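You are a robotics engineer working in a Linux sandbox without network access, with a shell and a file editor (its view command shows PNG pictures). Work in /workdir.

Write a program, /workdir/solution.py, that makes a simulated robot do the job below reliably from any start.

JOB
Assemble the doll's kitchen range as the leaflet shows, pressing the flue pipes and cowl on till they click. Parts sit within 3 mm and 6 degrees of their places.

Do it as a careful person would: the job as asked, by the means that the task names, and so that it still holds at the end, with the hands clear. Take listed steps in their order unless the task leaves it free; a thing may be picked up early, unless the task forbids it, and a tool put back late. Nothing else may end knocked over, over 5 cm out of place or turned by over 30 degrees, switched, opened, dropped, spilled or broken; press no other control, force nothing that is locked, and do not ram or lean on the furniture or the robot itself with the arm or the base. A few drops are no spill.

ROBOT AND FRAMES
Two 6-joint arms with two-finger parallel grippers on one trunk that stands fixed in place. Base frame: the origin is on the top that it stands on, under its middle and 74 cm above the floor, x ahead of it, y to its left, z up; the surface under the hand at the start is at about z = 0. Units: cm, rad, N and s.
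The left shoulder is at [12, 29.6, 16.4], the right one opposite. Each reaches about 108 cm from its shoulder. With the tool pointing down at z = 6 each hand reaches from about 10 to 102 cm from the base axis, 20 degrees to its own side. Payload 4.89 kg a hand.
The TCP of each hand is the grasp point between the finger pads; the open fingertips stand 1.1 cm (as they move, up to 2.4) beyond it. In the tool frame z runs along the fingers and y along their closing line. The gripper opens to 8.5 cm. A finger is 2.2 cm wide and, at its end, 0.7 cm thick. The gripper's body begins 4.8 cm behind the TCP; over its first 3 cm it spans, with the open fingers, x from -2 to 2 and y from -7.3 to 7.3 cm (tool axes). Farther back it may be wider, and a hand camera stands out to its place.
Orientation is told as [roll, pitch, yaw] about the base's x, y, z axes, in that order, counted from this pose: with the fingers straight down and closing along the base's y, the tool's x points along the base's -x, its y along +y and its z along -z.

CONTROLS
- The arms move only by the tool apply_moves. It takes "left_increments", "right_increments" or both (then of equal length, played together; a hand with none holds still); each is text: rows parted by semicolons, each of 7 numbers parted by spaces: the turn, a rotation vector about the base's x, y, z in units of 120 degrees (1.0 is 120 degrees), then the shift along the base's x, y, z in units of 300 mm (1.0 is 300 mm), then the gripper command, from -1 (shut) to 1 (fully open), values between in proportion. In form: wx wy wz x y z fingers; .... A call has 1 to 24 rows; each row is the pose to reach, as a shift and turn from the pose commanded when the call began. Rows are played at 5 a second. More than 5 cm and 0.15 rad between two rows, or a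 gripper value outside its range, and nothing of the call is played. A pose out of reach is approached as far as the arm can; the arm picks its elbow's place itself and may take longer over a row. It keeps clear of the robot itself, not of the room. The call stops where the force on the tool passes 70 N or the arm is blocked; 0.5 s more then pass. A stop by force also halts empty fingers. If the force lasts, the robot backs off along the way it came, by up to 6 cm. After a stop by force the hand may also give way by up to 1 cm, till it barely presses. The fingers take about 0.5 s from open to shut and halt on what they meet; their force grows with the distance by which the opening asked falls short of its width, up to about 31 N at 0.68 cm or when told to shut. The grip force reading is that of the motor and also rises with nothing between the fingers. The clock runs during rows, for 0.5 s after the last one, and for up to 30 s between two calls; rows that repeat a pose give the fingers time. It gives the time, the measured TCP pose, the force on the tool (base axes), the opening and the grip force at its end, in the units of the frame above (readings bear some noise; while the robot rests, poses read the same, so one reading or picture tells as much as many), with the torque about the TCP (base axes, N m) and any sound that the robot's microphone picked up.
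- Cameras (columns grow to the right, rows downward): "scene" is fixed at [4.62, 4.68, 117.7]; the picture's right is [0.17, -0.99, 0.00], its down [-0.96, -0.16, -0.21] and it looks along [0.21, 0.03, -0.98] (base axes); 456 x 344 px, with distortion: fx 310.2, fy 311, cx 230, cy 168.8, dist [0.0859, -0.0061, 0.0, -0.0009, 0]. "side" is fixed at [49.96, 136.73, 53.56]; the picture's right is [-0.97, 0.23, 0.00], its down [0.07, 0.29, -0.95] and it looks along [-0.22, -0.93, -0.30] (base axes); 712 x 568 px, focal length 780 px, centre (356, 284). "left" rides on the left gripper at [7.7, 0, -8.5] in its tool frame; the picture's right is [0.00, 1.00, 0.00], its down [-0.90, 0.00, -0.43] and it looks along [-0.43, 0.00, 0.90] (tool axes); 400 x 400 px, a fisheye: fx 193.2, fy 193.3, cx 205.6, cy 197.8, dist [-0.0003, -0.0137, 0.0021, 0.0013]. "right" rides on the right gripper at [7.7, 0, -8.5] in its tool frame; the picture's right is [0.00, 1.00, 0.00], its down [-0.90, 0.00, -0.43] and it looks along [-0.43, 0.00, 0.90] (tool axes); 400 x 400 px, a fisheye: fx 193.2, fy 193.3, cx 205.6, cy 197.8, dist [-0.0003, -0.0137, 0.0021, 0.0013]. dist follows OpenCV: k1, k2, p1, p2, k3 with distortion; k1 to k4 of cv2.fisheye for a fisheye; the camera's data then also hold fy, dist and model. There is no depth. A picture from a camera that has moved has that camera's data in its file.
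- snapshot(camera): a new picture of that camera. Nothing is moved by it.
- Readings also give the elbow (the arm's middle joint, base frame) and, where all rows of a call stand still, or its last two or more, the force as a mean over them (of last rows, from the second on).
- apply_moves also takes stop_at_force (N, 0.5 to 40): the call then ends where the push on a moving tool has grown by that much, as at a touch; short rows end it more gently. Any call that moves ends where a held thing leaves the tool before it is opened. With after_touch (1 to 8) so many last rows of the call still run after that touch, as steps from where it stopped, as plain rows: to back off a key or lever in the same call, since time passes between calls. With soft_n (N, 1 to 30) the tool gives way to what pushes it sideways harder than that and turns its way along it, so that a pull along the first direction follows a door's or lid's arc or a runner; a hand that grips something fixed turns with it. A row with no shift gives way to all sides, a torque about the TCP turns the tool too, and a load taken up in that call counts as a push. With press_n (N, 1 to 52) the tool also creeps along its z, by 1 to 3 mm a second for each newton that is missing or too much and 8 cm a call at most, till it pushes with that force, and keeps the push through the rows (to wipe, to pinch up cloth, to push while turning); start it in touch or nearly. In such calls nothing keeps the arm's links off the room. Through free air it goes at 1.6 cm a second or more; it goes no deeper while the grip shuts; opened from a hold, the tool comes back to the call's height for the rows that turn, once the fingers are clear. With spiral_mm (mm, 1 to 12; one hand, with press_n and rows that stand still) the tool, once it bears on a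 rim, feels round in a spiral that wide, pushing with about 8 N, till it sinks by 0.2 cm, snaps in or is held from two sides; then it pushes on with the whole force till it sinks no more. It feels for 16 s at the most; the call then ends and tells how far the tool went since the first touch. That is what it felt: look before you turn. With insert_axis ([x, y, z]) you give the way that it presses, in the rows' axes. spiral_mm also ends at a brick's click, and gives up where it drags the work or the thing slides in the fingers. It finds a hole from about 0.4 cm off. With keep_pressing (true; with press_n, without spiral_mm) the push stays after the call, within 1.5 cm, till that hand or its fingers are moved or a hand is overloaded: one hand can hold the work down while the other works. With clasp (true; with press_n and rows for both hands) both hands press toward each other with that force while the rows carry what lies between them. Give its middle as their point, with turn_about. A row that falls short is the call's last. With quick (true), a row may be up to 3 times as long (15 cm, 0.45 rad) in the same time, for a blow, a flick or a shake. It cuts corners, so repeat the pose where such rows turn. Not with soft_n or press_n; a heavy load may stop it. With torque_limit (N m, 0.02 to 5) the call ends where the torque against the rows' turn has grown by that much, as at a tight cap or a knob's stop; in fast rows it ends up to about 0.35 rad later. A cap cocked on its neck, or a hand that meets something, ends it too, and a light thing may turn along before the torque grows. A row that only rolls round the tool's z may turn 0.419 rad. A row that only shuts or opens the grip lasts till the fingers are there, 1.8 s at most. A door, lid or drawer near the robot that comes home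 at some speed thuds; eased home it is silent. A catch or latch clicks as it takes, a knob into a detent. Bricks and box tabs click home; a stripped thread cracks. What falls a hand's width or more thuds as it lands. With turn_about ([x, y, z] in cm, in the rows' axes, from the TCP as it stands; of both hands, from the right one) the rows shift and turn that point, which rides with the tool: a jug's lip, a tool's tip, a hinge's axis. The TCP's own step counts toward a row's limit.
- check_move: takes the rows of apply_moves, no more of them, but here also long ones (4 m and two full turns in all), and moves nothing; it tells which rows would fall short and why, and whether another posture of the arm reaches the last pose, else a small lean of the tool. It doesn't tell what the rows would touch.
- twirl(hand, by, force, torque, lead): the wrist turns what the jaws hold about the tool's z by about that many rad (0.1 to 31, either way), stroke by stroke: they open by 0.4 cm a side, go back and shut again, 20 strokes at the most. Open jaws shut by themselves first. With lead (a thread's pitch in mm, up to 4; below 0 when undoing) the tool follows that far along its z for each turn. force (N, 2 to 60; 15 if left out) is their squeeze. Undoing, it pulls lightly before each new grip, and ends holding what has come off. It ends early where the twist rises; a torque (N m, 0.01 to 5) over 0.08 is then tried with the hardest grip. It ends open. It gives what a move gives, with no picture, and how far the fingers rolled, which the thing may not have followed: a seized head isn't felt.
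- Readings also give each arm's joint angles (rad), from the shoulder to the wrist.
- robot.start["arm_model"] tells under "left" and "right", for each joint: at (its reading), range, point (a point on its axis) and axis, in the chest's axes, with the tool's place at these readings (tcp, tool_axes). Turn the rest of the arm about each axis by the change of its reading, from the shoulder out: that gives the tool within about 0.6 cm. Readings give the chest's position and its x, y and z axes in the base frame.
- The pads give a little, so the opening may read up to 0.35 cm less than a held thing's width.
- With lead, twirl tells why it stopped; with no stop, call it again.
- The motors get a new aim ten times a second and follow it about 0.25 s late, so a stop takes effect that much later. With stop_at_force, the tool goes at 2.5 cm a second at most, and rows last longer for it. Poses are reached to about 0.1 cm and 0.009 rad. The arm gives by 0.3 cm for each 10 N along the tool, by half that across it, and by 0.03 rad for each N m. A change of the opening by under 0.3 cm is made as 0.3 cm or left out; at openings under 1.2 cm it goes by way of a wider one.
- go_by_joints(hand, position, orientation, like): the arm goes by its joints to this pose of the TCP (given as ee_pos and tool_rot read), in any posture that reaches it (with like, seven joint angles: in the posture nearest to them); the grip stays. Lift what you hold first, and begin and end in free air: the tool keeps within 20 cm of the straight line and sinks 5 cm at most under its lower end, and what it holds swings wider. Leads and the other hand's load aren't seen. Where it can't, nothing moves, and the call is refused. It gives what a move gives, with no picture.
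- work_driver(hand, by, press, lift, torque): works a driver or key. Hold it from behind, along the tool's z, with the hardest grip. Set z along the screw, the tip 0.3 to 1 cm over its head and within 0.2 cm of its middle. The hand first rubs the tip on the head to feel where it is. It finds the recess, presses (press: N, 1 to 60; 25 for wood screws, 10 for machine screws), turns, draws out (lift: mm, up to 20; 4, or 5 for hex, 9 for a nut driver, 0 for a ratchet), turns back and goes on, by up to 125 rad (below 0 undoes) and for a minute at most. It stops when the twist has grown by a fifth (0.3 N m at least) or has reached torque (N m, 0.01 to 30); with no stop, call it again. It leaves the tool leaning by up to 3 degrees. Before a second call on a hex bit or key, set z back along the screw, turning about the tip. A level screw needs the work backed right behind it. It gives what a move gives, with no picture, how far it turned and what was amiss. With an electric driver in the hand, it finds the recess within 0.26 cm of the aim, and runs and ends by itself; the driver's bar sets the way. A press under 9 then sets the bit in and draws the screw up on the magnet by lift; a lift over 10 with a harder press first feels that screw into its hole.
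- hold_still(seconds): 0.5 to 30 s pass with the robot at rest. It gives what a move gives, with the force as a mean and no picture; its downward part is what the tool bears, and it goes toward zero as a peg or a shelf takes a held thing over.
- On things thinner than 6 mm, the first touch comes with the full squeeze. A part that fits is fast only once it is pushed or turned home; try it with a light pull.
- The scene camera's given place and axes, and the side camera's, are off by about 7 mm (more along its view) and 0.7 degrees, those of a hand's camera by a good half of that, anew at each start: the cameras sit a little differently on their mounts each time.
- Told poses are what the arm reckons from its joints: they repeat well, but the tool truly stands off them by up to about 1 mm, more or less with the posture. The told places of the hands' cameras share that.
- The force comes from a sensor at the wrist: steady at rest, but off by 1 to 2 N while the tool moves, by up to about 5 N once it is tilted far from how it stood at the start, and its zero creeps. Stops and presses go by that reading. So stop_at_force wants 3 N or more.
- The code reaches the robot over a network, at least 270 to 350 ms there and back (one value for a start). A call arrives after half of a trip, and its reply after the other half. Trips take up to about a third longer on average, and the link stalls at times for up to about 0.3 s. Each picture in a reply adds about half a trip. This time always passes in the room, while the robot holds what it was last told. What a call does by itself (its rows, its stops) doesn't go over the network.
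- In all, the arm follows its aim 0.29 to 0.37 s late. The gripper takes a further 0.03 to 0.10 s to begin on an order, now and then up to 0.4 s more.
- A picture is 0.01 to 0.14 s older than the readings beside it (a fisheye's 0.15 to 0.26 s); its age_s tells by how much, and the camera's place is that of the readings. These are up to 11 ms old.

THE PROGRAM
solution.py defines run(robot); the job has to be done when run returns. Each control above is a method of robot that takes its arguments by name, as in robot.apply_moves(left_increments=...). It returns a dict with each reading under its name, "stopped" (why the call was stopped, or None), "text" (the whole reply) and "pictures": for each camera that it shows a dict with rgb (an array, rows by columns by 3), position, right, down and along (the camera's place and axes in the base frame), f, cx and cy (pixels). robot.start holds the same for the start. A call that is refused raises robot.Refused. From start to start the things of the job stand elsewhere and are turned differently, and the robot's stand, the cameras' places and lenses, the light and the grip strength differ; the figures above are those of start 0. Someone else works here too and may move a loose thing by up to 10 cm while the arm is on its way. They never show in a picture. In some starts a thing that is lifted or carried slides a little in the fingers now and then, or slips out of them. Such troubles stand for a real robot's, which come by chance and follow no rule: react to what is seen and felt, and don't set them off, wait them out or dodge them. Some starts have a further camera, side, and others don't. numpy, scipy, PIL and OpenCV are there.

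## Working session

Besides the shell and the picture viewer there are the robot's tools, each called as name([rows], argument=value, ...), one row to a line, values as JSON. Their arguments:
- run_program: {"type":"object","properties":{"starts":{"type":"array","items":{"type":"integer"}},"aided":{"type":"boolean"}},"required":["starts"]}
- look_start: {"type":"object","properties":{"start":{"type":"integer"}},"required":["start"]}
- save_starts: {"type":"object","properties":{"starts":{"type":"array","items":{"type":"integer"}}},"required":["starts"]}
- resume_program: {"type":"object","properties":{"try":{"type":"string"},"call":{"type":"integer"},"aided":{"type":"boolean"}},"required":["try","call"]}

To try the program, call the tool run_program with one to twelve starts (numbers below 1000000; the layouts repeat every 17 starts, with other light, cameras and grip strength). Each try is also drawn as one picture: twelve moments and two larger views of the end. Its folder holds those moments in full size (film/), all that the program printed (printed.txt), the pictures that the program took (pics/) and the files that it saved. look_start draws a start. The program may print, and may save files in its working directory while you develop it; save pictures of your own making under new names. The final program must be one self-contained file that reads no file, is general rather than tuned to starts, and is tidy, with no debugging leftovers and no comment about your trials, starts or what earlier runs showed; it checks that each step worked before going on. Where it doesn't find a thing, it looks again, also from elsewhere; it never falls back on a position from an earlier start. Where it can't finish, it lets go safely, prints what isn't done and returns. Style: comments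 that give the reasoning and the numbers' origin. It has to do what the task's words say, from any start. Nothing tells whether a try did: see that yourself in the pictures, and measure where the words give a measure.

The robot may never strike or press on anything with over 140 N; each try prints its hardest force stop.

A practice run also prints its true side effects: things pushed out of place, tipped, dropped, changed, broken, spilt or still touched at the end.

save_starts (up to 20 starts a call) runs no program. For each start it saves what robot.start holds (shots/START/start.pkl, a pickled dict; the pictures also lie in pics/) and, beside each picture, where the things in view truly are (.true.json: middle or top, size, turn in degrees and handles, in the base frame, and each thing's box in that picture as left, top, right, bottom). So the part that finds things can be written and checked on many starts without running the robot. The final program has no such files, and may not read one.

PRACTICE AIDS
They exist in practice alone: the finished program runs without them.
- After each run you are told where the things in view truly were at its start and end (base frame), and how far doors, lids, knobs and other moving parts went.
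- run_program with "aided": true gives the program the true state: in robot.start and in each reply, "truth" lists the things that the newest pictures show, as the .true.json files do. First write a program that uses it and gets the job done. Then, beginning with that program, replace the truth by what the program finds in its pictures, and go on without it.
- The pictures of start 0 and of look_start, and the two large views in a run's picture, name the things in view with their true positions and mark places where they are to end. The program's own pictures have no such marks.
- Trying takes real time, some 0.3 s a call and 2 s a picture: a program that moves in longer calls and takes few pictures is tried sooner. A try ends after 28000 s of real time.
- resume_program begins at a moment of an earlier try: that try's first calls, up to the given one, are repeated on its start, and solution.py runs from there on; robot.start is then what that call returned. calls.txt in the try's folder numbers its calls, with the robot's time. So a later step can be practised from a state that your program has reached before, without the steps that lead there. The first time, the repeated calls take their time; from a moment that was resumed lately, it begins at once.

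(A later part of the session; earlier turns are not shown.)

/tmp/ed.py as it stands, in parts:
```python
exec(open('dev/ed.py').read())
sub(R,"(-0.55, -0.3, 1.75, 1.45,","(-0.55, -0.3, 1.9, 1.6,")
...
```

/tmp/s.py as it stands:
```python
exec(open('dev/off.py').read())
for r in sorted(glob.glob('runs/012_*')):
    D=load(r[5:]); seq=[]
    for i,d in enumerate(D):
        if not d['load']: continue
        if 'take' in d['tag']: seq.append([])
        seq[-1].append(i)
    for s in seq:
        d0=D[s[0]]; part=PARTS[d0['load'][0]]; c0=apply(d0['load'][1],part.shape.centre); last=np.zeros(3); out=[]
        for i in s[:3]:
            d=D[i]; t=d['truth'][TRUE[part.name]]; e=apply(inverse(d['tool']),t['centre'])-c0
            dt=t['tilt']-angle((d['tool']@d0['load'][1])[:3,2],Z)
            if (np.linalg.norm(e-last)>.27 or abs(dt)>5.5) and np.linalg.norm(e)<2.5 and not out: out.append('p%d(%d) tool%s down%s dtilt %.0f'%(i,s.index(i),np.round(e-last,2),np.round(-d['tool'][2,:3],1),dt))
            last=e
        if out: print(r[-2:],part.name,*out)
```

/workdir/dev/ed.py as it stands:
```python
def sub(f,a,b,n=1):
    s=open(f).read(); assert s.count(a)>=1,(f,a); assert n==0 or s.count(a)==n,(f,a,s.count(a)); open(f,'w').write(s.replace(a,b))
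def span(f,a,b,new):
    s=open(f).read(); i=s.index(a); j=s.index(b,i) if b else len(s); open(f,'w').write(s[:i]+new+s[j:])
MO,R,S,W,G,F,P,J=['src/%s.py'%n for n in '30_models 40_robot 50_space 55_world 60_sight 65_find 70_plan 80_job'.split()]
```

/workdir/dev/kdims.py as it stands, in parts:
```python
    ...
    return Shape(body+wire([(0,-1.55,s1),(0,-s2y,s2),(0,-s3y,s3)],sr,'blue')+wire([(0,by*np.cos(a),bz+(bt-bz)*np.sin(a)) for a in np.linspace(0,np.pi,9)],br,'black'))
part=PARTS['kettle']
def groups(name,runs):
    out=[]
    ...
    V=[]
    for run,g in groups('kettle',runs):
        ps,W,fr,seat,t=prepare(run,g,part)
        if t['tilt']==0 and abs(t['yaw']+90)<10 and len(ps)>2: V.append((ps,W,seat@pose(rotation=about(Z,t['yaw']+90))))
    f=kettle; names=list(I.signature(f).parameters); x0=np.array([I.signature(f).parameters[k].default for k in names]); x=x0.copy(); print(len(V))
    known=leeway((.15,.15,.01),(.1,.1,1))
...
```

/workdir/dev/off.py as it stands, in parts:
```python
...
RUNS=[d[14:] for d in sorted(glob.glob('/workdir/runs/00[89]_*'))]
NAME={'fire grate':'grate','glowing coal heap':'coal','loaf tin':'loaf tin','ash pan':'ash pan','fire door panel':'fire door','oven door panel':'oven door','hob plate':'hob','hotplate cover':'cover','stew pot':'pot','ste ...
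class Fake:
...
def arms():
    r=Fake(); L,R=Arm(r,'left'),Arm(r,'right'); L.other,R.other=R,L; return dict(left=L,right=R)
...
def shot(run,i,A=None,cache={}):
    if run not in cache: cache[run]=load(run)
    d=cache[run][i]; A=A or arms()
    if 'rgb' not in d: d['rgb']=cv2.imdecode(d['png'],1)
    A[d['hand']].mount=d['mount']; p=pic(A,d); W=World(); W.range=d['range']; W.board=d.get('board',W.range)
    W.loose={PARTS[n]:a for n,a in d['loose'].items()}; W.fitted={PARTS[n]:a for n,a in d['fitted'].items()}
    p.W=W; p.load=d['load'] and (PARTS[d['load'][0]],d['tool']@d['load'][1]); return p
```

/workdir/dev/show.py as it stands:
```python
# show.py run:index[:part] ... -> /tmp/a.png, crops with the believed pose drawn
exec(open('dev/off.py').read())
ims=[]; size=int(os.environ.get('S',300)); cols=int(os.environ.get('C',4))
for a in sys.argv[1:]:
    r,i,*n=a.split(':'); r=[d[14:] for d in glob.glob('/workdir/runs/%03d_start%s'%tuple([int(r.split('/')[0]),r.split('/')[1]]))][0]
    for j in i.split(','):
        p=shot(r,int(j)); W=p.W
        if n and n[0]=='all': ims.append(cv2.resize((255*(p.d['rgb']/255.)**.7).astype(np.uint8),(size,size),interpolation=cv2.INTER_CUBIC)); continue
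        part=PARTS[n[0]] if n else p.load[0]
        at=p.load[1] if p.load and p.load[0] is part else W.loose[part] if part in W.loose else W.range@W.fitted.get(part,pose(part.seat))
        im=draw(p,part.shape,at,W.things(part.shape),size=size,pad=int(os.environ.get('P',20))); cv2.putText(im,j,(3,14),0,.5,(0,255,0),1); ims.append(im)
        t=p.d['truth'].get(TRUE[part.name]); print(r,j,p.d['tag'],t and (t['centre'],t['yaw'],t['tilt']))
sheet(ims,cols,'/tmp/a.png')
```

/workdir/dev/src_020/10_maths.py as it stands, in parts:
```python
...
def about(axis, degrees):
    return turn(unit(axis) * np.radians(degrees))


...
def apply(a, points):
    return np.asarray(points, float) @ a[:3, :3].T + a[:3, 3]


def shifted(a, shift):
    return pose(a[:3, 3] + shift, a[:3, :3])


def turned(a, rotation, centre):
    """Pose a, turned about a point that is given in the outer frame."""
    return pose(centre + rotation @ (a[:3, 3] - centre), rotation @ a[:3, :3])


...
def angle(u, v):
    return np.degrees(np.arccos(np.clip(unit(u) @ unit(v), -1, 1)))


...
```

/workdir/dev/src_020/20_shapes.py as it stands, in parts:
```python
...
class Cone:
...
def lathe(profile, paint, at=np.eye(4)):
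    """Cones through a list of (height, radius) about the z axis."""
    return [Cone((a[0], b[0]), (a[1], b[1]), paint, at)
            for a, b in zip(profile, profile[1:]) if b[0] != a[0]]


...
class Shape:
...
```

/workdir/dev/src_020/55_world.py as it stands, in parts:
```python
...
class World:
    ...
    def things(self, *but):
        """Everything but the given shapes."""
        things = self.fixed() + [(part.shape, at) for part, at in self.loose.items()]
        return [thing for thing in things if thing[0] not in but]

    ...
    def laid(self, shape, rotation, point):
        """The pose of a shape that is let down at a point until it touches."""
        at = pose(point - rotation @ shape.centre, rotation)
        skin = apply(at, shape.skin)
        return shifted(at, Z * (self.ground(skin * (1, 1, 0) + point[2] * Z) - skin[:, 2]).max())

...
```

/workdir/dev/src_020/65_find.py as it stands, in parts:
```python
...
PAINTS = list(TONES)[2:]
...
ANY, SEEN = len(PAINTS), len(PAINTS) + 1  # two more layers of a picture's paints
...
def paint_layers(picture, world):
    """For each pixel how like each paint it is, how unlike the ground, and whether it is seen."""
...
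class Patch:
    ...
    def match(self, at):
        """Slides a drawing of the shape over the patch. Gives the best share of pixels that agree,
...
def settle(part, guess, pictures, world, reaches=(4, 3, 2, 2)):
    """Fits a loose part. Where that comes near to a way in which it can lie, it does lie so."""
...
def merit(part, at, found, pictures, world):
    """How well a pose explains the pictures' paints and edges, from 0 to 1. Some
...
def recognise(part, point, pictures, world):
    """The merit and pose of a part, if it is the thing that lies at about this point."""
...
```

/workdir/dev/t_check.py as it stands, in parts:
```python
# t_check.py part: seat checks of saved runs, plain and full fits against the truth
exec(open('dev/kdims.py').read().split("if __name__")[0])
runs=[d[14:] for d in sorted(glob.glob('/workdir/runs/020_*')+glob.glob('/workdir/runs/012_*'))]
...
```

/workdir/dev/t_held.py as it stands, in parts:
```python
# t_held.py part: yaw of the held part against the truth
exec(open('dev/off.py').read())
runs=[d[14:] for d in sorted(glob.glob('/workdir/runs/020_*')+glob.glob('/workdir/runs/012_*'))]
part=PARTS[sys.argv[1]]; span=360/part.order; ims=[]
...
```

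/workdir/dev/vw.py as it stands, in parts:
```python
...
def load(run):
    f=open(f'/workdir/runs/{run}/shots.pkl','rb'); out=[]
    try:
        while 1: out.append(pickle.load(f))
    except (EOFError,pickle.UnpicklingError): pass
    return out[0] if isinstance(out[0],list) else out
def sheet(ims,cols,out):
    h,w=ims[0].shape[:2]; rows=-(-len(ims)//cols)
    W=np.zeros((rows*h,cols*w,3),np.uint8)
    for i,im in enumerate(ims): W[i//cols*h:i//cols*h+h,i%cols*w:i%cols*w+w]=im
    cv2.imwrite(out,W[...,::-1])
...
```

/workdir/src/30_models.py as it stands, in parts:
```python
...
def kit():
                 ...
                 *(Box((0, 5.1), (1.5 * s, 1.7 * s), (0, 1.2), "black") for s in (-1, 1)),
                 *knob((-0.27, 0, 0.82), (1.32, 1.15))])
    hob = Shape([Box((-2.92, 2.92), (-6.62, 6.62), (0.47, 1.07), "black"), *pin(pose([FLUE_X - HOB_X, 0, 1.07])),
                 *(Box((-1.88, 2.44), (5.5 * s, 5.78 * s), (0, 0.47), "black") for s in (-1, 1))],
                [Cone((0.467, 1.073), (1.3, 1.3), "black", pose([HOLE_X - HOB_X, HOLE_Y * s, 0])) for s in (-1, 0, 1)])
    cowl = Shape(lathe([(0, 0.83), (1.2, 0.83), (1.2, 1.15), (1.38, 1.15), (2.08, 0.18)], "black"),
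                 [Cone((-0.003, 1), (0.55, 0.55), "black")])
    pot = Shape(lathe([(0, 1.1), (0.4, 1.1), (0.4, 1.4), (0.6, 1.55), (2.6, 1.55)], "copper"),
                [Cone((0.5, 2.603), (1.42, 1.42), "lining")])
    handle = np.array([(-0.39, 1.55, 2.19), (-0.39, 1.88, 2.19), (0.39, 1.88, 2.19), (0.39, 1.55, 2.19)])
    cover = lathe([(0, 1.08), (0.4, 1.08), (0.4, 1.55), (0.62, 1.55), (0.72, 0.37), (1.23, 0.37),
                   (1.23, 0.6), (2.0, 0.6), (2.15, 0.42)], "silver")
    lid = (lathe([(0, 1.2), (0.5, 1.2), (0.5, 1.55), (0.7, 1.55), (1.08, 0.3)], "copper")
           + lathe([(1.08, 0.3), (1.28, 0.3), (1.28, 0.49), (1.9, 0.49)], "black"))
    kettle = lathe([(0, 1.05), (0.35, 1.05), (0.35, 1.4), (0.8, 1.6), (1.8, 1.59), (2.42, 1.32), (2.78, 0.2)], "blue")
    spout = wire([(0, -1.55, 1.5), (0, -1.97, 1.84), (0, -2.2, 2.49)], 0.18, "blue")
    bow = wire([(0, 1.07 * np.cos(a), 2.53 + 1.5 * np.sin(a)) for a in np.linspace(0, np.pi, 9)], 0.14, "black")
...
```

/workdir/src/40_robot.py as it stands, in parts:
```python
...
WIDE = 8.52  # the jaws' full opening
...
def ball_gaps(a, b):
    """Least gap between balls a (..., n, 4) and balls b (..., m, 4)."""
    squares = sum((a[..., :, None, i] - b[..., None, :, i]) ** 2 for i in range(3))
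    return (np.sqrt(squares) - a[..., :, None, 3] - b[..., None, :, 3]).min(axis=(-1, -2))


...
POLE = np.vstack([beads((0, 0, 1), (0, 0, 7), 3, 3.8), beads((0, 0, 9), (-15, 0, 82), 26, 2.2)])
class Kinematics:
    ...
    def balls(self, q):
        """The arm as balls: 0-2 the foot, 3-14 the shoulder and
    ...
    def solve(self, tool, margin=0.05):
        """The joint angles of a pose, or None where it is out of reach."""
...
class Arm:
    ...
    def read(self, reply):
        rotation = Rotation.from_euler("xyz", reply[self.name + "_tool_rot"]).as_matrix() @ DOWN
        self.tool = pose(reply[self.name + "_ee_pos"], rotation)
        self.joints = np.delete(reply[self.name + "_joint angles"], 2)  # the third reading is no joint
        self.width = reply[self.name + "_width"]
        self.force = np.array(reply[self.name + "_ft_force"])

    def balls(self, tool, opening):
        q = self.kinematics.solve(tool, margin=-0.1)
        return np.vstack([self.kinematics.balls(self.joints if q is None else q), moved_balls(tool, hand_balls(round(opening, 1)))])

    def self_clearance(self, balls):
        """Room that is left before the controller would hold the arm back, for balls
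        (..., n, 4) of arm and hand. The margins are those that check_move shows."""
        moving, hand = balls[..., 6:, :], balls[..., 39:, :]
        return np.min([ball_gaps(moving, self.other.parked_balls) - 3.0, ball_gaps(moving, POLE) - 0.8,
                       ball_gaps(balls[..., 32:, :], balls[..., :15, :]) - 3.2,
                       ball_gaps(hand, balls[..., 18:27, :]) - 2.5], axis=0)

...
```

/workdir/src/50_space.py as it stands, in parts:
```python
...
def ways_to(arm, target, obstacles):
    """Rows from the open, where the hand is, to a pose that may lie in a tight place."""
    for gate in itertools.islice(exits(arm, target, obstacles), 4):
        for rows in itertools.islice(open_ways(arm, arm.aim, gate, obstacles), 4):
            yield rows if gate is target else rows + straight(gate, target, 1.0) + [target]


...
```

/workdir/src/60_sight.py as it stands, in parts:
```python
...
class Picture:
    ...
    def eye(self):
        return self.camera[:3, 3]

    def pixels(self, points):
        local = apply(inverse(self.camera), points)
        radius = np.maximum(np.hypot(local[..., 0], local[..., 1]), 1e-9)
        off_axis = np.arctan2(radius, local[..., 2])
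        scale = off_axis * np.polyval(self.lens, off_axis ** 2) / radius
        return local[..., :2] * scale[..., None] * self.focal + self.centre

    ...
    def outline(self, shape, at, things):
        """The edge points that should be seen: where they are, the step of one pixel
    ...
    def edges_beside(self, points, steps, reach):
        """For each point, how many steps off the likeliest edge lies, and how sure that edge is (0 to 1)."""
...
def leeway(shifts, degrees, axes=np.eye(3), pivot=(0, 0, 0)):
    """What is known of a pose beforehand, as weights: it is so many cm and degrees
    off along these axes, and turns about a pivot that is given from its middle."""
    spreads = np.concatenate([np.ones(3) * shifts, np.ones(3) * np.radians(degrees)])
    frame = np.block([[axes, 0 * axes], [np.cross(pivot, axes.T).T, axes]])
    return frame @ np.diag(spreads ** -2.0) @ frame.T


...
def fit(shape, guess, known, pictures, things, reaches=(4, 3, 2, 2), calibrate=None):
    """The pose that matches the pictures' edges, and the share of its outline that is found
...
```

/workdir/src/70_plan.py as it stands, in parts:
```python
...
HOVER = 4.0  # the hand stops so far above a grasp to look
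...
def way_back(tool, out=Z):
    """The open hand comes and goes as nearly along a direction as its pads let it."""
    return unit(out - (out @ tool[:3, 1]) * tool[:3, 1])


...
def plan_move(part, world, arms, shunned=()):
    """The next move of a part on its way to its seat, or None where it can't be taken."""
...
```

View /tmp/a.png

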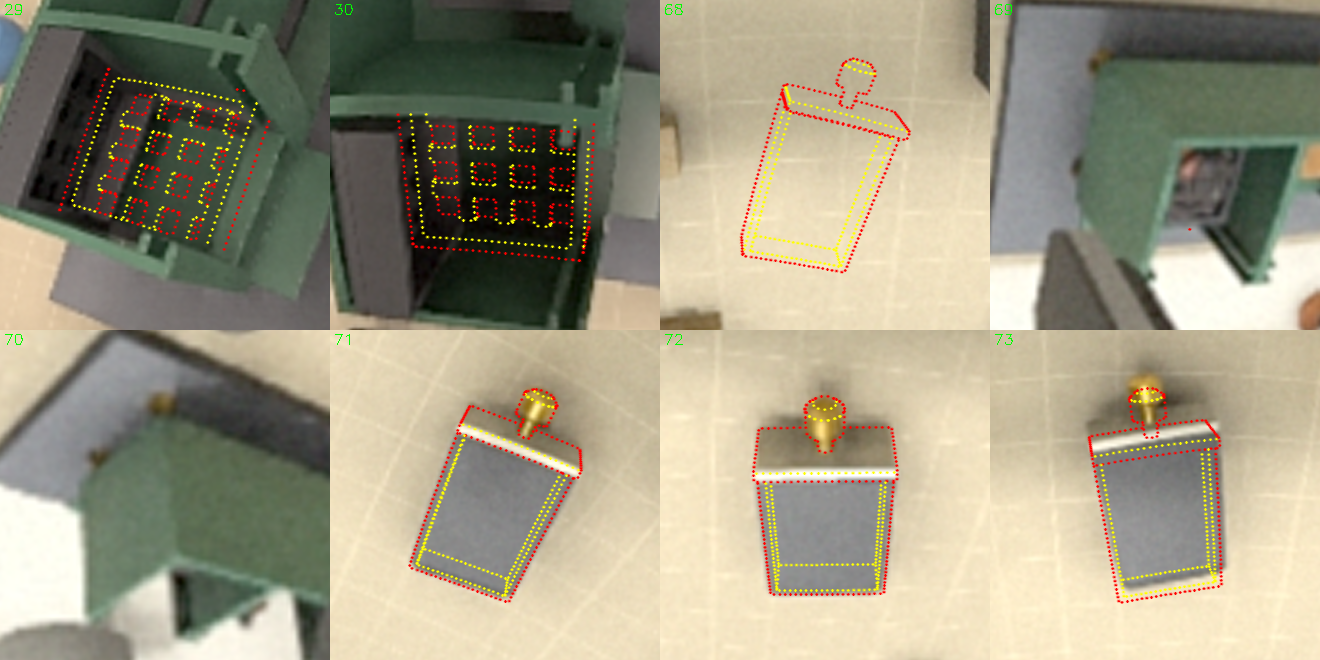

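```bash
cd /workdir; cat > dev/t_crease.py <<'EOF'
exec(open('dev/off.py').read())
runs=[d[14:] for d in sorted(glob.glob('/workdir/runs/020_*'))]
def creased(shape,at,p,things):
    P,st,plain=p.outline(shape,at,things); m,sure=p.edges_beside(P,st,2); v=(sure*np.exp(-.5*m**2))
    return (v[plain==0].mean() if (plain==0).sum()>5 else -1),(plain==0).mean()
for name in sys.argv[1:]:
  part=PARTS[name]
  for run in runs:
    D=load(run); o=[]
    for i,d in enumerate(D[:-1]):
        if 'inspect' in d['tag'] and name in d['loose'] and name in D[i+1]['loose'] and not np.allclose(d['loose'][name],D[i+1]['loose'][name]):
            p=shot(run,i,None,{run:D}); t=d['truth'][TRUE[name]]; W=p.W; at=D[i+1]['loose'][name]
            s=part.plain.shape; th=W.things(part.shape)
            fl=turned(at,about(at[:3,0],180),apply(at,s.centre)); fl,ff=settle(part,W.laid(s,fl[:3,:3],apply(at,s.centre)),[p],W); a,f=settle(part,at,[p],W)
            o.append('  p%d tilt %d/%d  merit %.2f cr %.2f (%.2f) | flipped %d merit %.2f cr %.2f (%.2f)'%(i,t['tilt'],angle(at[:3,2],Z),merit(part,a,f,[p],W),*creased(s,a,p,th),angle(fl[:3,2],Z),merit(part,fl,ff,[p],W),*creased(s,fl,p,th)))
    print(name,run); print('\n'.join(o[:7]),flush=True)
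EOF
./py dev/t_crease.py "ash pan" | paste -sd' ' | sed 's/ash pan/\n/g; s/   p/\n  p/g'
```

```text
 020_start51
  p47 tilt 0/1  merit 0.65 cr 0.70 (0.52) | flipped 174 merit 0.52 cr 0.82 (0.27)
  p50 tilt 0/1  merit 0.67 cr 0.62 (0.46) | flipped 173 merit 0.60 cr 0.56 (0.13) 
 020_start52
  p50 tilt 0/0  merit 0.71 cr 0.64 (0.53) | flipped 173 merit 0.56 cr 0.68 (0.16) 
 020_start54
  p60 tilt 0/0  merit 0.70 cr 0.68 (0.52) | flipped 174 merit 0.55 cr 0.81 (0.25) 
 020_start58
  p72 tilt 0/0  merit 0.63 cr 0.58 (0.51) | flipped 174 merit 0.41 cr 0.51 (0.17) 
 020_start59
  p64 tilt 0/1  merit 0.46 cr 0.64 (0.50) | flipped 173 merit 0.57 cr 0.69 (0.15)
  p67 tilt 0/0  merit 0.72 cr 0.52 (0.46) | flipped 173 merit 0.66 cr 0.56 (0.13) 
 020_start61
  p64 tilt 0/173  merit 0.52 cr 0.69 (0.22) | flipped 1 merit 0.61 cr 0.62 (0.41)
  p65 tilt 0/0  merit 0.74 cr 0.52 (0.54) | flipped 173 merit 0.63 cr 0.61 (0.24)
  p66 tilt 0/0  merit 0.73 cr 0.54 (0.55) | flipped 174 merit 0.58 cr 0.77 (0.18)
  p71 tilt 175/2  merit 0.67 cr 0.23 (0.51) | flipped 173 merit 0.57 cr 0.81 (0.16)
  p73 tilt 175/3  merit 0.65 cr 0.23 (0.51) | flipped 174 merit 0.52 cr 0.40 (0.16)
  p74 tilt 175/1  merit 0.70 cr 0.31 (0.49) | flipped 174 merit 0.69 cr 0.74 (0.19)
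  p86 tilt 180/1  merit 0.00 cr 0.50 (0.24) | flipped 173 merit 0.00 cr -1.00 (0.07) 
 020_start64
  p52 tilt 0/0  merit 0.67 cr 0.54 (0.52) | flipped 175 merit 0.65 cr 0.77 (0.15)
  p55 tilt 0/0  merit 0.72 cr 0.62 (0.43) | flipped 168 merit 0.62 cr 0.70 (0.07)
  p60 tilt 175/173  merit 0.60 cr 0.88 (0.27) | flipped 4 merit 0.67 cr 0.43 (0.49)
  p63 tilt 90/89  merit 0.57 cr 0.57 (0.31) | flipped 91 merit 0.37 cr 0.39 (0.22) 
 020_start67
  p49 tilt 0/1  merit 0.75 cr 0.53 (0.46) | flipped 174 merit 0.60 cr 0.58 (0.13) 
 020_start70
  p57 tilt 0/1  merit 0.67 cr 0.66 (0.47) | flipped 173 merit 0.53 cr 0.63 (0.25) 
 020_start74
  p56 tilt 0/4  merit 0.62 cr 0.70 (0.51) | flipped 174 merit 0.38 cr 0.55 (0.25)
  p58 tilt 0/1  merit 0.68 cr 0.67 (0.51) | flipped 171 merit 0.45 cr 0.58 (0.28)
  p61 tilt 0/0  merit 0.75 cr 0.57 (0.46) | flipped 174 merit 0.59 cr 0.70 (0.13) 
 020_start77
  p78 tilt 0/1  merit 0.75 cr 0.67 (0.52) | flipped 173 merit 0.59 cr 0.56 (0.13) 
 020_start80
  p124 tilt 0/0  merit 0.70 cr 0.66 (0.46) | flipped 173 merit 0.56 cr 0.63 (0.13)
```

```bash
cd /workdir; (./py dev/t_crease.py grate "loaf tin" hob pot lid > /tmp/k.txt & ./py dev/t_crease.py "oven door" "fire door" cover cowl coal > /tmp/p.txt; wait); cat /tmp/k.txt /tmp/p.txt | python3 -c "
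import sys,re,collections,numpy as np
D=collections.defaultdict(list)
for l in sys.stdin:
    if '020_' in l: n=l.split(' 020')[0]; continue
    m=re.match(r'\s+p\d+ tilt (\d+)/(\d+)\s+merit (\S+) cr (\S+) \((\S+)\) \| flipped (\d+) merit (\S+)',l)
    if m: D[n].append([float(x) for x in m.groups()])
for n,v in D.items():
    v=np.array(v); ok=abs(v[:,0]-v[:,1])<15; print(n,len(v),'wrong',v[~ok][:,:3].tolist(),'cr',np.percentile(v[ok,3],[0,25,50]).round(2),'share',np.nanpercentile(v[ok,4],[25,75]).round(2),'margin',np.percentile((v[:,2]-v[:,6])[ok&(abs(v[:,5]-v[:,1])>40)],[0,25,50]).round(2) if (ok&(abs(v[:,5]-v[:,1])>40)).any() else '')
"
```

```text
grate 28 wrong [[13.0, 42.0, 0.61]] cr [0.06 0.6  0.75] share [0.34 0.46] margin [0.   0.14 0.17]
loaf tin 24 wrong [] cr [0.09 0.67 0.72] share [0.16 0.27] margin [0.   0.46 0.49]
hob 18 wrong [] cr [0.19 0.89 0.92] share [0.17 0.29] margin [0.01 0.11 0.14]
pot 58 wrong [[0.0, 81.0, 0.4], [0.0, 88.0, 0.43], [0.0, 48.0, 0.41], [0.0, 50.0, 0.42], [0.0, 49.0, 0.43], [0.0, 179.0, 0.42], [0.0, 27.0, 0.43]] cr [0.4  0.57 0.74] share [0.2  0.21] margin [-0.06  0.05  0.14]
lid 30 wrong [[7.0, 169.0, 0.48], [75.0, 5.0, 0.03], [75.0, 9.0, 0.04], [75.0, 14.0, 0.05], [75.0, 11.0, 0.05], [75.0, 6.0, 0.04], [75.0, 6.0, 0.0], [101.0, 13.0, 0.34], [101.0, 179.0, 0.39], [101.0, 179.0, 0.37], [101.0, 0.0, 0.33], [101.0, 0.0, 0.36]] cr [-1.   0.7  0.9] share [0.17 0.18] margin [-0.02  0.14  0.22]
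oven door 24 wrong [] cr [0.23 0.67 0.77] share [0.29 0.35] margin [-0.06 -0.02  0.  ]
fire door 33 wrong [] cr [-1.    0.19  0.64] share [0.15 0.32] margin 
cover 12 wrong [] cr [0.65 0.73 0.75] share [0.47 0.48] margin [0.18 0.24 0.28]
cowl 13 wrong [[0.0, 41.0, 0.81]] cr [0.62 0.65 0.7 ] share [0.21 0.22] margin [0.11 0.13 0.15]
coal 55 wrong [[0.0, 17.0, 0.75], [0.0, 17.0, 0.71], [0.0, 16.0, 0.72], [0.0, 19.0, 0.69], [0.0, 16.0, 0.62], [0.0, 16.0, 0.68], [0.0, 18.0, 0.69], [0.0, 17.0, 0.69], [0.0, 178.0, 0.59], [0.0, 177.0, 0.45], [0.0, 15.0, 0.67], [0.0, 17.0, 0.55], [0.0, 18.0, 0.68], [0.0, 18.0, 0.68], [0.0, 16.0, 0.68], [0.0, 18.0, 0.55], [0.0, 18.0, 0.68], [0.0, 18.0, 0.71], [0.0, 17.0, 0.66], [0.0, 17.0, 0.7], [0.0, 15.0, 0.72], [0.0, 16.0, 0.72]] cr [-1. -1. -1.] share [0. 0.] margin [-0.07  0.1   0.12]
```

```bash
cd /workdir; grep -n -B6 -A6 -m1 "fell short" runs/020_start80/log.txt | cut -c1-330; for s in 61 67; do grep -n -B8 -A3 -m2 "lid is no longer" runs/020_start$s/log.txt | cut -c1-150 | head -24; done
```

```text
197-1121 p84 c618 search near coal True
198-1126 p85 c621 inspect coal 0.80 (0.65 18.01)
199-1132 p86 c626 inspect coal 0.62 (0.81 161.68)
200-1137 p87 c629 inspect coal 0.63 (0.04 0.29)
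201-1137 p87 c629 move coal left False (0 0 0.80) 1.30 59.98 30.00
202-1162 p87 c635 SHORT (left hand out of reach, approached as far as the arm can: row 17 (row 17: the arm would meet the robot's body; short by 1.0 cm and 0.035 rad))
203:1162 p87 c635 trouble the left arm fell short
204-1162 p87 c636 CANNOT left hand would fall short: row 1, 2, 3 (row 1: the arm would meet the robot's body; short by 3.2 cm and 0.0 rad; another posture of the arm reaches the last pose)
205-1162 p87 c637 CANNOT left hand would fall short: row 1, 2, 3, 4 (row 1: the arm would meet the robot's body; short by 3.9 cm and 0.0 rad; another posture of the arm reaches the last pose)
206-1162 p87 c638 CANNOT left hand would fall short: row 1, 2, 3, 4 (row 1: the arm would meet the robot's body; short by 4.1 cm and 0.0 rad; another posture of the arm reaches the last pose)
207-1162 p87 c639 CANNOT left hand would fall short: row 1, 2, 3 (row 1: the arm would meet the robot's body; short by 3.9 cm and 0.0 rad; another posture of the arm reaches the last pose)
208-1162 p87 c640 CANNOT left hand would fall short: row 1, 2, 3 (row 1: the arm would meet the robot's body; short by 3.2 cm and 0.0 rad; another posture of the arm reaches the last pose)
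209-1162 p87 c641 CANNOT left hand would fall short: row 1, 2, 3, 4 (row 1: the arm would meet the robot's body; short by 3.9 cm and 0.0 rad; another posture of the arm reaches the last pose)
485-3125 p269 c1647 host 0.25 [0.02 -0.10 -0.00|-0.0 -0.0 0.0]
486-3136 p269 c1652 probe (0.00 0.00 0.00) False -0.22 [-0.02 -0.02 -0.01|-0.1 -0.0 -0.2] [-0.03 -0.02 -0.22|-0.1 -0.0 -0.2] (-0.60 -0.10 0.00) 0.95
487-3157 p271 c1666    TRUTH seat (1.84 -0.45 -4.85) yaw 37.00 tilt 75
488-3157 p271 c1666 range 0.61 [-0.04 0.03 -0.10|-0.0 0.1 0.1]
489-3157 p271 c1666 check lid 0.26 [-0.10 0.14 -0.01|-0.0 0.0 0.0] 0.35 [-0.11 0.42 -0.03|-8.3 12.2 0.2]
490-3162 p272 c1669 inspect lid 0.52 (0.27 5.28)
491-3162 p272 c1669 move lid left True (0 0 1.62) 1.00 18.79 15.00
492-3167 p273 c1672 hover 0.22 0.01 [0.04 0.15 -0.00|0.3 0.0 0.0]
493:3167 p273 c1672 trouble the lid is no longer there
494-3173 p274 c1677 inspect lid 0.57 (0.06 4.45)
495-3173 p274 c1677 move lid right True (0 0 1.62) 1.00 19.08 15.00
496-3198 p275 c1686 hover 0.49 0.02 [0.04 -0.04 -0.01|-0.1 -0.3 0.7]
497:3198 p275 c1686 trouble the lid is no longer there
498-3203 p276 c1691 inspect lid 0.51 (0.05 4.96)
499-3203 p276 c1691 move lid right True (0 0 1.62) 1.00 22.34 15.00
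500-3207 p277 c1694 hover 0.47 0.00 [-0.05 -0.04 -0.02|-0.3 -0.4 1.7]
847-4509 p387 c2432 shut 0.60 3.10 (-4.20 0.40 5.10)
848-4509 p387 c2432 trouble the lid was not gripped
849-4522 p388 c2441 inspect lid 0.00 False
850-4530 p390 c2449 search near lid True
851-4534 p391 c2452 inspect lid 0.33 (0.60 131.52)
852-4539 p392 c2457 inspect lid 0.36 (0.40 0.19)
853-4539 p392 c2457 move lid left True (0 0 1.62) 0.60 0.17 0.00
854-4566 p393 c2466 hover 0.26 0.16 [-0.05 0.05 -0.00|-0.2 -0.1 0.0]
855:4566 p393 c2466 trouble the lid is no longer there
856-4574 p394 c2472 inspect lid 0.40 (0.82 133.18)
857-4579 p395 c2477 inspect lid 0.38 (0.79 133.48)
858-4584 p396 c2480 inspect lid 0.35 (0.65 179.60)
859-4590 p397 c2485 inspect lid 0.33 (0.58 179.43)
860-4590 p397 c2485 move lid left True (0 0 1.62) 0.60 0.40 0.00
861-4596 p398 c2489 hover 0.28 0.16 [-0.06 0.04 -0.01|-0.0 0.4 0.0]
862:4596 p398 c2489 trouble the lid is no longer there
863-4604 p399 c2495 inspect lid 0.39 (0.61 131.33)
864-4610 p400 c2500 inspect lid 0.35 (0.84 132.17)
865-4614 p401 c2503 inspect lid 0.34 (0.24 0.21)
```

```bash
cd /workdir; sed -n '203,420p' runs/020_start80/log.txt | cut -c1-250 | awk '{k=$4" "$5" "$6" "$7; if (k!=last) print; last=k}' | head -24; grep -n "1162\|116[3-9]" runs/020_start80/calls.txt | head -5 | cut -c1-200; cat > /tmp/t.py <<'EOF'
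exec(open('dev/off.py').read())
A=arms(); D=load('020_start80')
for i in (86,87,88,89):
    d=D[i]; a=A[d['hand']]; print(i,d['hand'],d['tag'],d['tool'][:3,3],a.kinematics.solve(d['tool']),d['truth']['glowing coal heap'], d['loose'].get('coal',np.eye(4))[:3,2:].T)
EOF
./py /tmp/t.py;  S=300 ./py dev/show.py 20/80:85,86,87:coal 20/80:86:all 20/58:138,139,140,141:pot
```

```text
1162 p87 c635 trouble the left arm fell short
1162 p87 c636 CANNOT left hand would fall short: row 1, 2, 3 (row 1: the arm would meet the robot's body; short by 3.2 cm and 0.0 rad; another posture of the arm reaches the last pose)
1209 p88 c693 inspect coal 0.80 (0.82 162.07)
1216 p89 c698 inspect coal 0.65 (0.80 161.93)
1223 p90 c703 inspect coal 0.64 (0.04 0.25)
1223 p90 c703 move coal left False (0 0 0.80) 1.30 59.87 30.00
1249 p90 c709 SHORT (left hand out of reach, approached as far as the arm can: row 17 (row 17: the arm would meet the robot's body; short by 0.5 cm and 0.017 rad))
1249 p90 c709 trouble the left arm fell short
1249 p90 c710 CANNOT left hand would fall short: row 1, 2, 3 (row 1: the arm would meet the robot's body; short by 2.8 cm and 0.0 rad; another posture of the arm reaches the last pose)
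1296 p91 c767 inspect coal 0.80 (0.75 161.63)
1303 p92 c772 inspect coal 0.64 (0.73 161.40)
1309 p93 c777 inspect coal 0.63 (0.04 0.24)
1309 p93 c777 move coal left False (0 0 0.80) 1.30 59.86 30.00
1335 p93 c783 SHORT (left hand out of reach, approached as far as the arm can: row 17 (row 17: the arm would meet the robot's body; short by 0.8 cm and 0.035 rad))
1335 p93 c783 trouble the left arm fell short
1335 p93 c784 CANNOT left hand would fall short: row 1, 2, 3 (row 1: the arm would meet the robot's body; short by 3.1 cm and 0.0 rad; another posture of the arm reaches the last pose)
1383 p94 c841 inspect coal 0.81 (0.78 160.89)
1391 p95 c846 inspect coal 0.64 (0.75 160.55)
1397 p96 c851 inspect coal 0.63 (0.04 0.36)
1397 p96 c851 move coal left False (0 0 0.80) 1.30 59.83 30.00
1425 p96 c857 SHORT (left hand out of reach, approached as far as the arm can: row 18 (row 18: the arm would meet the robot's body; short by 0.7 cm and 0.035 rad))
1425 p96 c857 trouble the left arm fell short
1425 p96 c858 CANNOT left hand would fall short: row 1, 2, 3 (row 1: the arm would meet the robot's body; short by 2.8 cm and 0.0 rad; another posture of the arm reaches the last pose)
1472 p97 c915 inspect coal 0.80 (0.82 161.71)
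635:635 1162.5 s apply_moves
636:636 1162.9 s check_move
637:637 1163.3 s check_move
638:638 1163.6 s check_move
639:639 1164.0 s check_move
86 right look<inspect<find<fit_part [29.   13.37 12.38] [1.119 0.445 1.641 1.973 1.992 1.664] {'name': 'glowing coal heap', 'centre': [24.9, 14.5, 1.8], 'size': [3.2, 3.2, 1.7], 'yaw': 113.0, 'tilt': 180, 'foot_top_z': [0.9, 2.6]} [[ 0.283  0.128  0.951]
 [24.961 14.531  1.625]]
87 right look<inspect<find<fit_part [30.9  14.98 10.53] [0.855 0.329 2.033 2.742 1.354 0.371] {'name': 'glowing coal heap', 'centre': [24.9, 14.5, 1.8], 'size': [3.2, 3.2, 1.7], 'yaw': 113.0, 'tilt': 180, 'foot_top_z': [0.9, 2.6]} [[ 0.004  0.001 -1.   ]
 [24.941 14.576  2.499]]
88 right look<inspect<find<fit_part [27.54 23.2   7.34] [ 0.967  0.742  1.219  1.594  1.324 -0.648] {'name': 'glowing coal heap', 'centre': [24.9, 14.5, 1.8], 'size': [3.2, 3.2, 1.7], 'yaw': 113.0, 'tilt': 180, 'foot_top_z': [0.9, 2.6]} [[ 0.    -0.002 -1.   ]
 [24.915 14.555  2.482]]
89 right look<inspect<find<fit_part [19.31 22.78  6.15] [ 1.306  0.674  1.422  1.904  1.964 -0.75 ] {'name': 'glowing coal heap', 'centre': [24.9, 14.5, 1.8], 'size': [3.2, 3.2, 1.7], 'yaw': 113.0, 'tilt': 180, 'foot_top_z': [0.9, 2.6]} [[ 0.281  0.126  0.951]
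 [24.869 14.505  1.642]]
020_start80 85 look<inspect<find<fit_part ([24.9, 14.5, 1.8], 113.0, 180)
020_start80 86 look<inspect<find<fit_part ([24.9, 14.5, 1.8], 113.0, 180)
020_start80 87 look<inspect<find<fit_part ([24.9, 14.5, 1.8], 113.0, 180)
020_start58 138 look<inspect<find<fit_part ([24.6, -15.6, 2.2], -24.0, 0)
020_start58 139 look<inspect<find<fit_part ([24.6, -15.6, 2.2], -24.0, 0)
020_start58 140 look<inspect<find<fit_part ([24.6, -15.6, 2.2], -24.0, 0)
020_start58 141 look<inspect<find<fit_part ([24.6, -15.6, 2.2], -24.0, 0)
```

View /tmp/a.png

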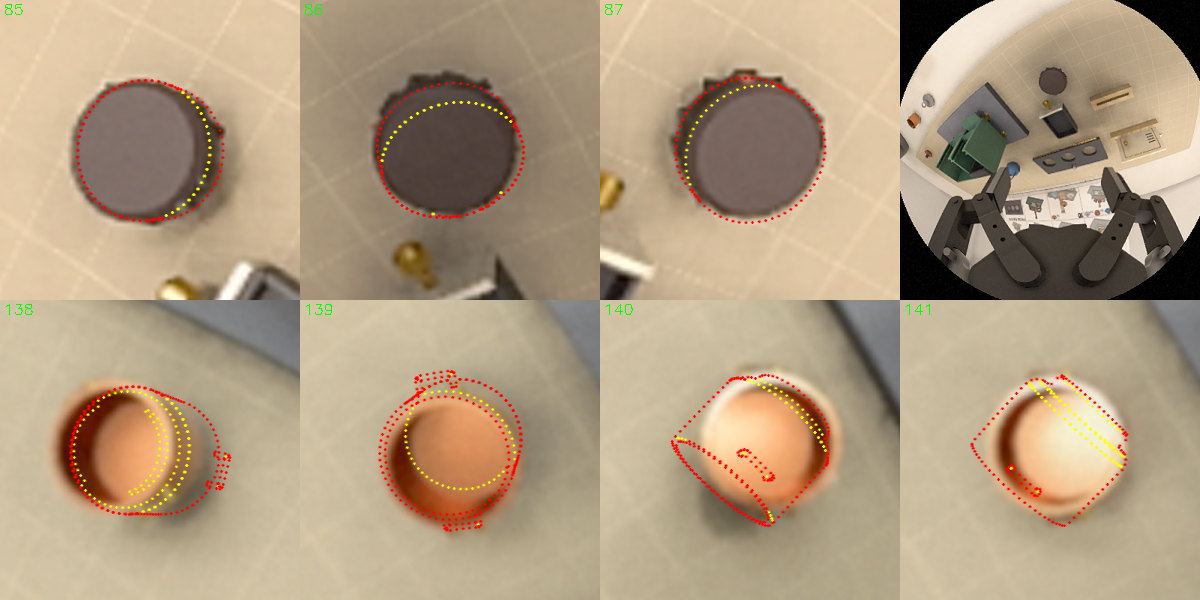

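```bash
cd /workdir; cat > /tmp/t.py <<'EOF'
exec(open('dev/off.py').read())
part=PARTS['pot']; ims=[]
runs=[d[14:] for d in sorted(glob.glob('/workdir/runs/020_*'))]
for run in runs:
    D=load(run); n=0
    for i,d in enumerate(D[:-1]):
        t=d['truth'].get('stew pot')
        if 'inspect' in d['tag'] and 'pot' in d['loose'] and 'pot' in D[i+1]['loose'] and not np.allclose(d['loose']['pot'],D[i+1]['loose']['pot']) and t['centre'][2]<4 and n<(4 if '58' in run else 1):
            n+=1; p=shot(run,i,None,{run:D}); W=p.W; s=part.plain.shape
            a,f=settle(part,W.laid(s,np.eye(3),np.array(t['centre'])),[p],W); sc,b=recognise(part,np.array(t['centre']),[p],W)
            fb=fit(s,b,leeway(.01,.1),[p],W.things(part.shape),(2,))[1]
            print(run,i,t['tilt'],'true: tilt %d found %.2f merit %.2f'%(angle(a[:3,2],Z),f,merit(part,a,f,[p],W)),'chosen: tilt %d found %.2f merit %.2f'%(angle(b[:3,2],Z),fb,sc))
            c=p.pixels(np.array(t['centre'])).astype(int); L=paint_layers(p,W); cr=lambda x: cv2.resize(np.ascontiguousarray(x[c[1]-32:c[1]+32,c[0]-32:c[0]+32]),(180,180),interpolation=cv2.INTER_NEAREST)
            ims+=[cr(p.d['rgb']),cr(L[...,[PAINTS.index('copper'),PAINTS.index('lining'),ANY]])]
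sheet(ims,8,'/tmp/a.png')
EOF
./py /tmp/t.py
```

```text
020_start51 98 0 true: tilt 0 found 0.62 merit 0.53 chosen: tilt 0 found 0.63 merit 0.54
020_start52 107 0 true: tilt 1 found 0.65 merit 0.40 chosen: tilt 0 found 0.57 merit 0.51
020_start54 108 40 true: tilt 7 found 0.63 merit 0.37 chosen: tilt 35 found 0.80 merit 0.69
020_start58 138 0 true: tilt 2 found 0.58 merit 0.35 chosen: tilt 3 found 0.61 merit 0.36
020_start58 139 0 true: tilt 14 found 0.70 merit 0.37 chosen: tilt 179 found 0.53 merit 0.44
020_start58 140 0 true: tilt 0 found 0.70 merit 0.42 chosen: tilt 179 found 0.69 merit 0.50
020_start58 141 0 true: tilt 0 found 0.66 merit 0.28 chosen: tilt 179 found 0.64 merit 0.33
020_start59 123 0 true: tilt 0 found 0.66 merit 0.57 chosen: tilt 0 found 0.69 merit 0.56
020_start61 135 0 true: tilt 1 found 0.63 merit 0.54 chosen: tilt 1 found 0.63 merit 0.54
020_start64 110 0 true: tilt 0 found 0.63 merit 0.54 chosen: tilt 47 found 0.48 merit 0.49
020_start67 105 26 true: tilt 2 found 0.65 merit 0.59 chosen: tilt 28 found 0.79 merit 0.71
020_start70 131 0 true: tilt 0 found 0.83 merit 0.61 chosen: tilt 0 found 0.84 merit 0.61
020_start74 124 0 true: tilt 0 found 0.61 merit 0.52 chosen: tilt 44 found 0.54 merit 0.49
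020_start77 126 0 true: tilt 0 found 0.63 merit 0.54 chosen: tilt 0 found 0.63 merit 0.54
```

View /tmp/a.png

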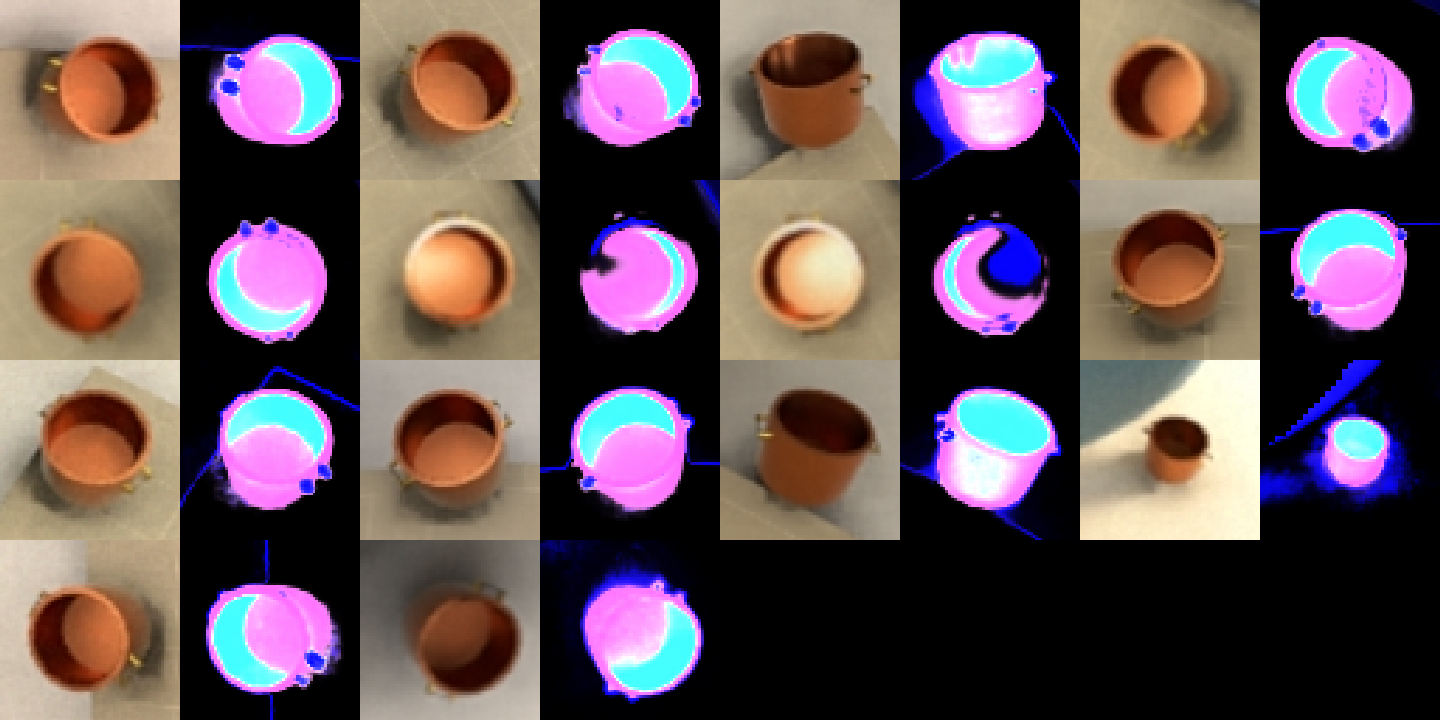

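```bash
cd /workdir; python3 - <<'EOF'
s=open('dev/kdims.py').read()
s=s.replace("part=PARTS['kettle']\n","""def pot(r1=1.4,b=.6,R=1.55,H=2.6,ri=1.4,fl=.55):
    return Shape(lathe([(0,1.1),(.4,1.1),(.4,r1),(b,R),(H,R)],'copper'),[Cone((fl+.01,H+.003),(ri,ri),'lining'),Cone((fl,fl+.02),(ri,ri),'copper')])
def lid(R=1.55,a=.7,b=1.08,r=.3,c=1.28,k=.49,h=1.8,H=1.98,k2=.35):
    return Shape(lathe([(0,1.2),(.5,1.2),(.5,R),(a,R),(b,r)],'copper')+lathe([(b,.3),(c,.3),(c,k),(h,k),(H,k2)],'black'))
NM=os.environ.get('PART','kettle'); part=PARTS[NM]
""").replace("groups('kettle',runs)","groups(NM,runs)").replace("f=kettle;","f=globals()[NM];").replace("abs(t['yaw']+90)<10 and len(ps)>2","(NM!='kettle' or abs(t['yaw']+90)<10 and len(ps)>2)")
open('dev/kdims.py','w').write(s)
EOF
(PART=pot ./py dev/kdims.py > /tmp/p.txt & PART=lid ./py dev/kdims.py > /tmp/k.txt; wait); cat /tmp/p.txt /tmp/k.txt
```

```text
16
found 0.65 r1=1.37 b=0.62 R=1.56 H=2.62 ri=1.38 fl=0.64
found 0.68 r1=1.38 b=0.63 R=1.56 H=2.64 ri=1.37 fl=0.67
found 0.68 r1=1.38 b=0.64 R=1.56 H=2.64 ri=1.36 fl=0.68
found 0.68 r1=1.37 b=0.64 R=1.56 H=2.64 ri=1.36 fl=0.68
found 0.68 r1=1.38 b=0.64 R=1.56 H=2.64 ri=1.36 fl=0.68
found 0.68 r1=1.37 b=0.64 R=1.56 H=2.64 ri=1.36 fl=0.68
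8
found 0.76 R=1.56 a=0.69 b=1.08? r=0.30? c=1.18 k=0.49 h=1.86 H=1.99 k2=0.40
found 0.79 R=1.57 a=0.69 b=1.08? r=0.30? c=1.18 k=0.49 h=1.83 H=1.91 k2=0.46
found 0.79 R=1.57 a=0.69 b=1.08? r=0.30? c=1.18 k=0.49 h=1.82 H=1.86 k2=0.49
found 0.79 R=1.57 a=0.69 b=1.08? r=0.30? c=1.18 k=0.49 h=1.86 H=1.86 k2=0.49
found 0.78 R=1.57 a=0.69 b=1.08? r=0.30? c=1.18 k=0.49 h=1.86 H=1.86 k2=0.49
found 0.78 R=1.57 a=0.69 b=1.08? r=0.30? c=1.18 k=0.49 h=1.86 H=1.86 k2=0.49
```

```bash
cd /workdir; cat > /tmp/e.py <<'EOF'
exec(open('dev/ed.py').read())
sub(MO,'''[Cone((0.5, 2.603), (1.42, 1.42), "lining")])''','''[Cone((0.71, 2.603), (1.35, 1.35), "lining"), Cone((0.7, 0.72), (1.35, 1.35), "copper")])''')
EOF
python3 /tmp/e.py; cat > /tmp/t.py <<'EOF'
exec(open('dev/off.py').read())
A=arms(); p=shot('020_start80',87,A); W=p.W; part=PARTS['coal']; W.loose[part]=load('020_start80')[88]['loose']['coal']
L,R=A['left'],A['right']; R.tool=R.aim=R.parked; L.tool=L.aim=L.parked; L.joints=L.kinematics.solve(L.parked)
m=plan_move(part,W,[R,L]); print(m.arm.name,m.final)
tool=m.start@m.grasp.tool; hover=shifted(tool,HOVER*way_back(tool)); print(hover,L.kinematics.solve(hover))
L.width=WIDE
rows=next(ways_to(L,hover,W.things())); print(len(rows))
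for i,r in enumerate(rows):
    b=L.balls(r,WIDE); 
    if i>len(rows)-14: print(i,r[:3,3],'%.1f'%L.self_clearance(b),'pole %.1f'%ball_gaps(b[6:],POLE),'own %.1f'%ball_gaps(b[32:],b[:15]),'other %.1f'%ball_gaps(b[6:],R.parked_balls),L.kinematics.solve(r),b[[28,31,34,35,38],:3].round().tolist())
EOF
./py /tmp/t.py
```

```text
left False
[[ 0.48   0.28   0.832 23.603]
 [ 0.141 -0.96   0.241 14.181]
 [ 0.866  0.002 -0.5    7.336]
 [ 0.     0.     0.     1.   ]] [ 1.237  0.308  2.625  3.021  2.615 -1.67 ]
45
32 [43.374 30.319 11.869] 4.3 pole 21.7 own 15.9 other 37.6 [ 0.413  0.093  2.394  2.556  2.391 -1.311] [[32.0, 33.0, 28.0], [26.0, 19.0, 28.0], [35.0, 15.0, 28.0], [35.0, 13.0, 30.0], [38.0, 20.0, 22.0]]
33 [41.513 27.249 11.483] 4.3 pole 21.4 own 15.1 other 34.2 [ 0.518  0.103  2.422  2.596  2.42  -1.357] [[30.0, 30.0, 27.0], [23.0, 18.0, 27.0], [32.0, 12.0, 27.0], [31.0, 11.0, 29.0], [35.0, 18.0, 22.0]]
34 [39.387 24.441 11.151] 4.2 pole 20.4 own 14.2 other 30.8 [ 0.623  0.113  2.449  2.636  2.448 -1.403] [[28.0, 28.0, 26.0], [20.0, 17.0, 26.0], [28.0, 10.0, 27.0], [27.0, 9.0, 28.0], [32.0, 15.0, 21.0]]
35 [37.032 21.919 10.875] 4.2 pole 17.3 own 13.3 other 28.1 [ 0.728  0.123  2.477  2.677  2.477 -1.449] [[26.0, 27.0, 25.0], [17.0, 16.0, 25.0], [24.0, 8.0, 26.0], [22.0, 7.0, 27.0], [29.0, 13.0, 20.0]]
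36 [34.486 19.701 10.655] 4.2 pole 14.6 own 12.4 other 26.3 [ 0.833  0.133  2.505  2.717  2.505 -1.494] [[24.0, 25.0, 24.0], [13.0, 15.0, 24.0], [19.0, 7.0, 25.0], [18.0, 6.0, 26.0], [25.0, 12.0, 20.0]]
37 [31.787 17.802 10.49 ] 4.2 pole 11.5 own 11.6 other 25.2 [ 0.938  0.144  2.532  2.757  2.534 -1.54 ] [[22.0, 24.0, 23.0], [10.0, 16.0, 23.0], [15.0, 7.0, 24.0], [14.0, 6.0, 25.0], [21.0, 11.0, 19.0]]
38 [28.978 16.229 10.383] 4.2 pole 7.5 own 10.7 other 25.2 [ 1.042  0.154  2.56   2.797  2.562 -1.586] [[19.0, 23.0, 23.0], [7.0, 16.0, 23.0], [11.0, 7.0, 24.0], [9.0, 6.0, 25.0], [18.0, 10.0, 19.0]]
39 [26.098 14.986 10.333] 3.6 pole 4.4 own 9.8 other 26.2 [ 1.147  0.164  2.588  2.838  2.591 -1.631] [[17.0, 23.0, 22.0], [4.0, 17.0, 22.0], [7.0, 8.0, 23.0], [5.0, 7.0, 24.0], [14.0, 10.0, 18.0]]
40 [24.02  14.299 10.333] 2.2 pole 3.0 own 9.2 other 27.5 [ 1.222  0.171  2.607  2.866  2.611 -1.664] [[15.0, 23.0, 22.0], [2.0, 18.0, 22.0], [4.0, 8.0, 23.0], [2.0, 8.0, 24.0], [11.0, 10.0, 18.0]]
41 [23.603 14.181 10.336] 2.0 pole 2.8 own 9.1 other 27.8 [ 1.237  0.173  2.611  2.872  2.615 -1.67 ] [[15.0, 23.0, 22.0], [1.0, 18.0, 22.0], [3.0, 8.0, 22.0], [2.0, 8.0, 23.0], [11.0, 11.0, 18.0]]
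42 [23.603 14.181  7.936] 1.7 pole 2.5 own 8.8 other 28.0 [ 1.237  0.281  2.623  2.991  2.615 -1.67 ] [[15.0, 23.0, 19.0], [1.0, 18.0, 19.0], [3.0, 8.0, 20.0], [2.0, 8.0, 21.0], [11.0, 11.0, 16.0]]
43 [23.603 14.181  7.336] 1.7 pole 2.5 own 8.7 other 27.9 [ 1.237  0.308  2.625  3.021  2.615 -1.67 ] [[15.0, 23.0, 19.0], [1.0, 18.0, 19.0], [3.0, 8.0, 19.0], [2.0, 8.0, 20.0], [11.0, 11.0, 15.0]]
44 [23.603 14.181  7.336] 1.7 pole 2.5 own 8.7 other 27.9 [ 1.237  0.308  2.625  3.021  2.615 -1.67 ] [[15.0, 23.0, 19.0], [1.0, 18.0, 19.0], [3.0, 8.0, 19.0], [2.0, 8.0, 20.0], [11.0, 11.0, 15.0]]
```

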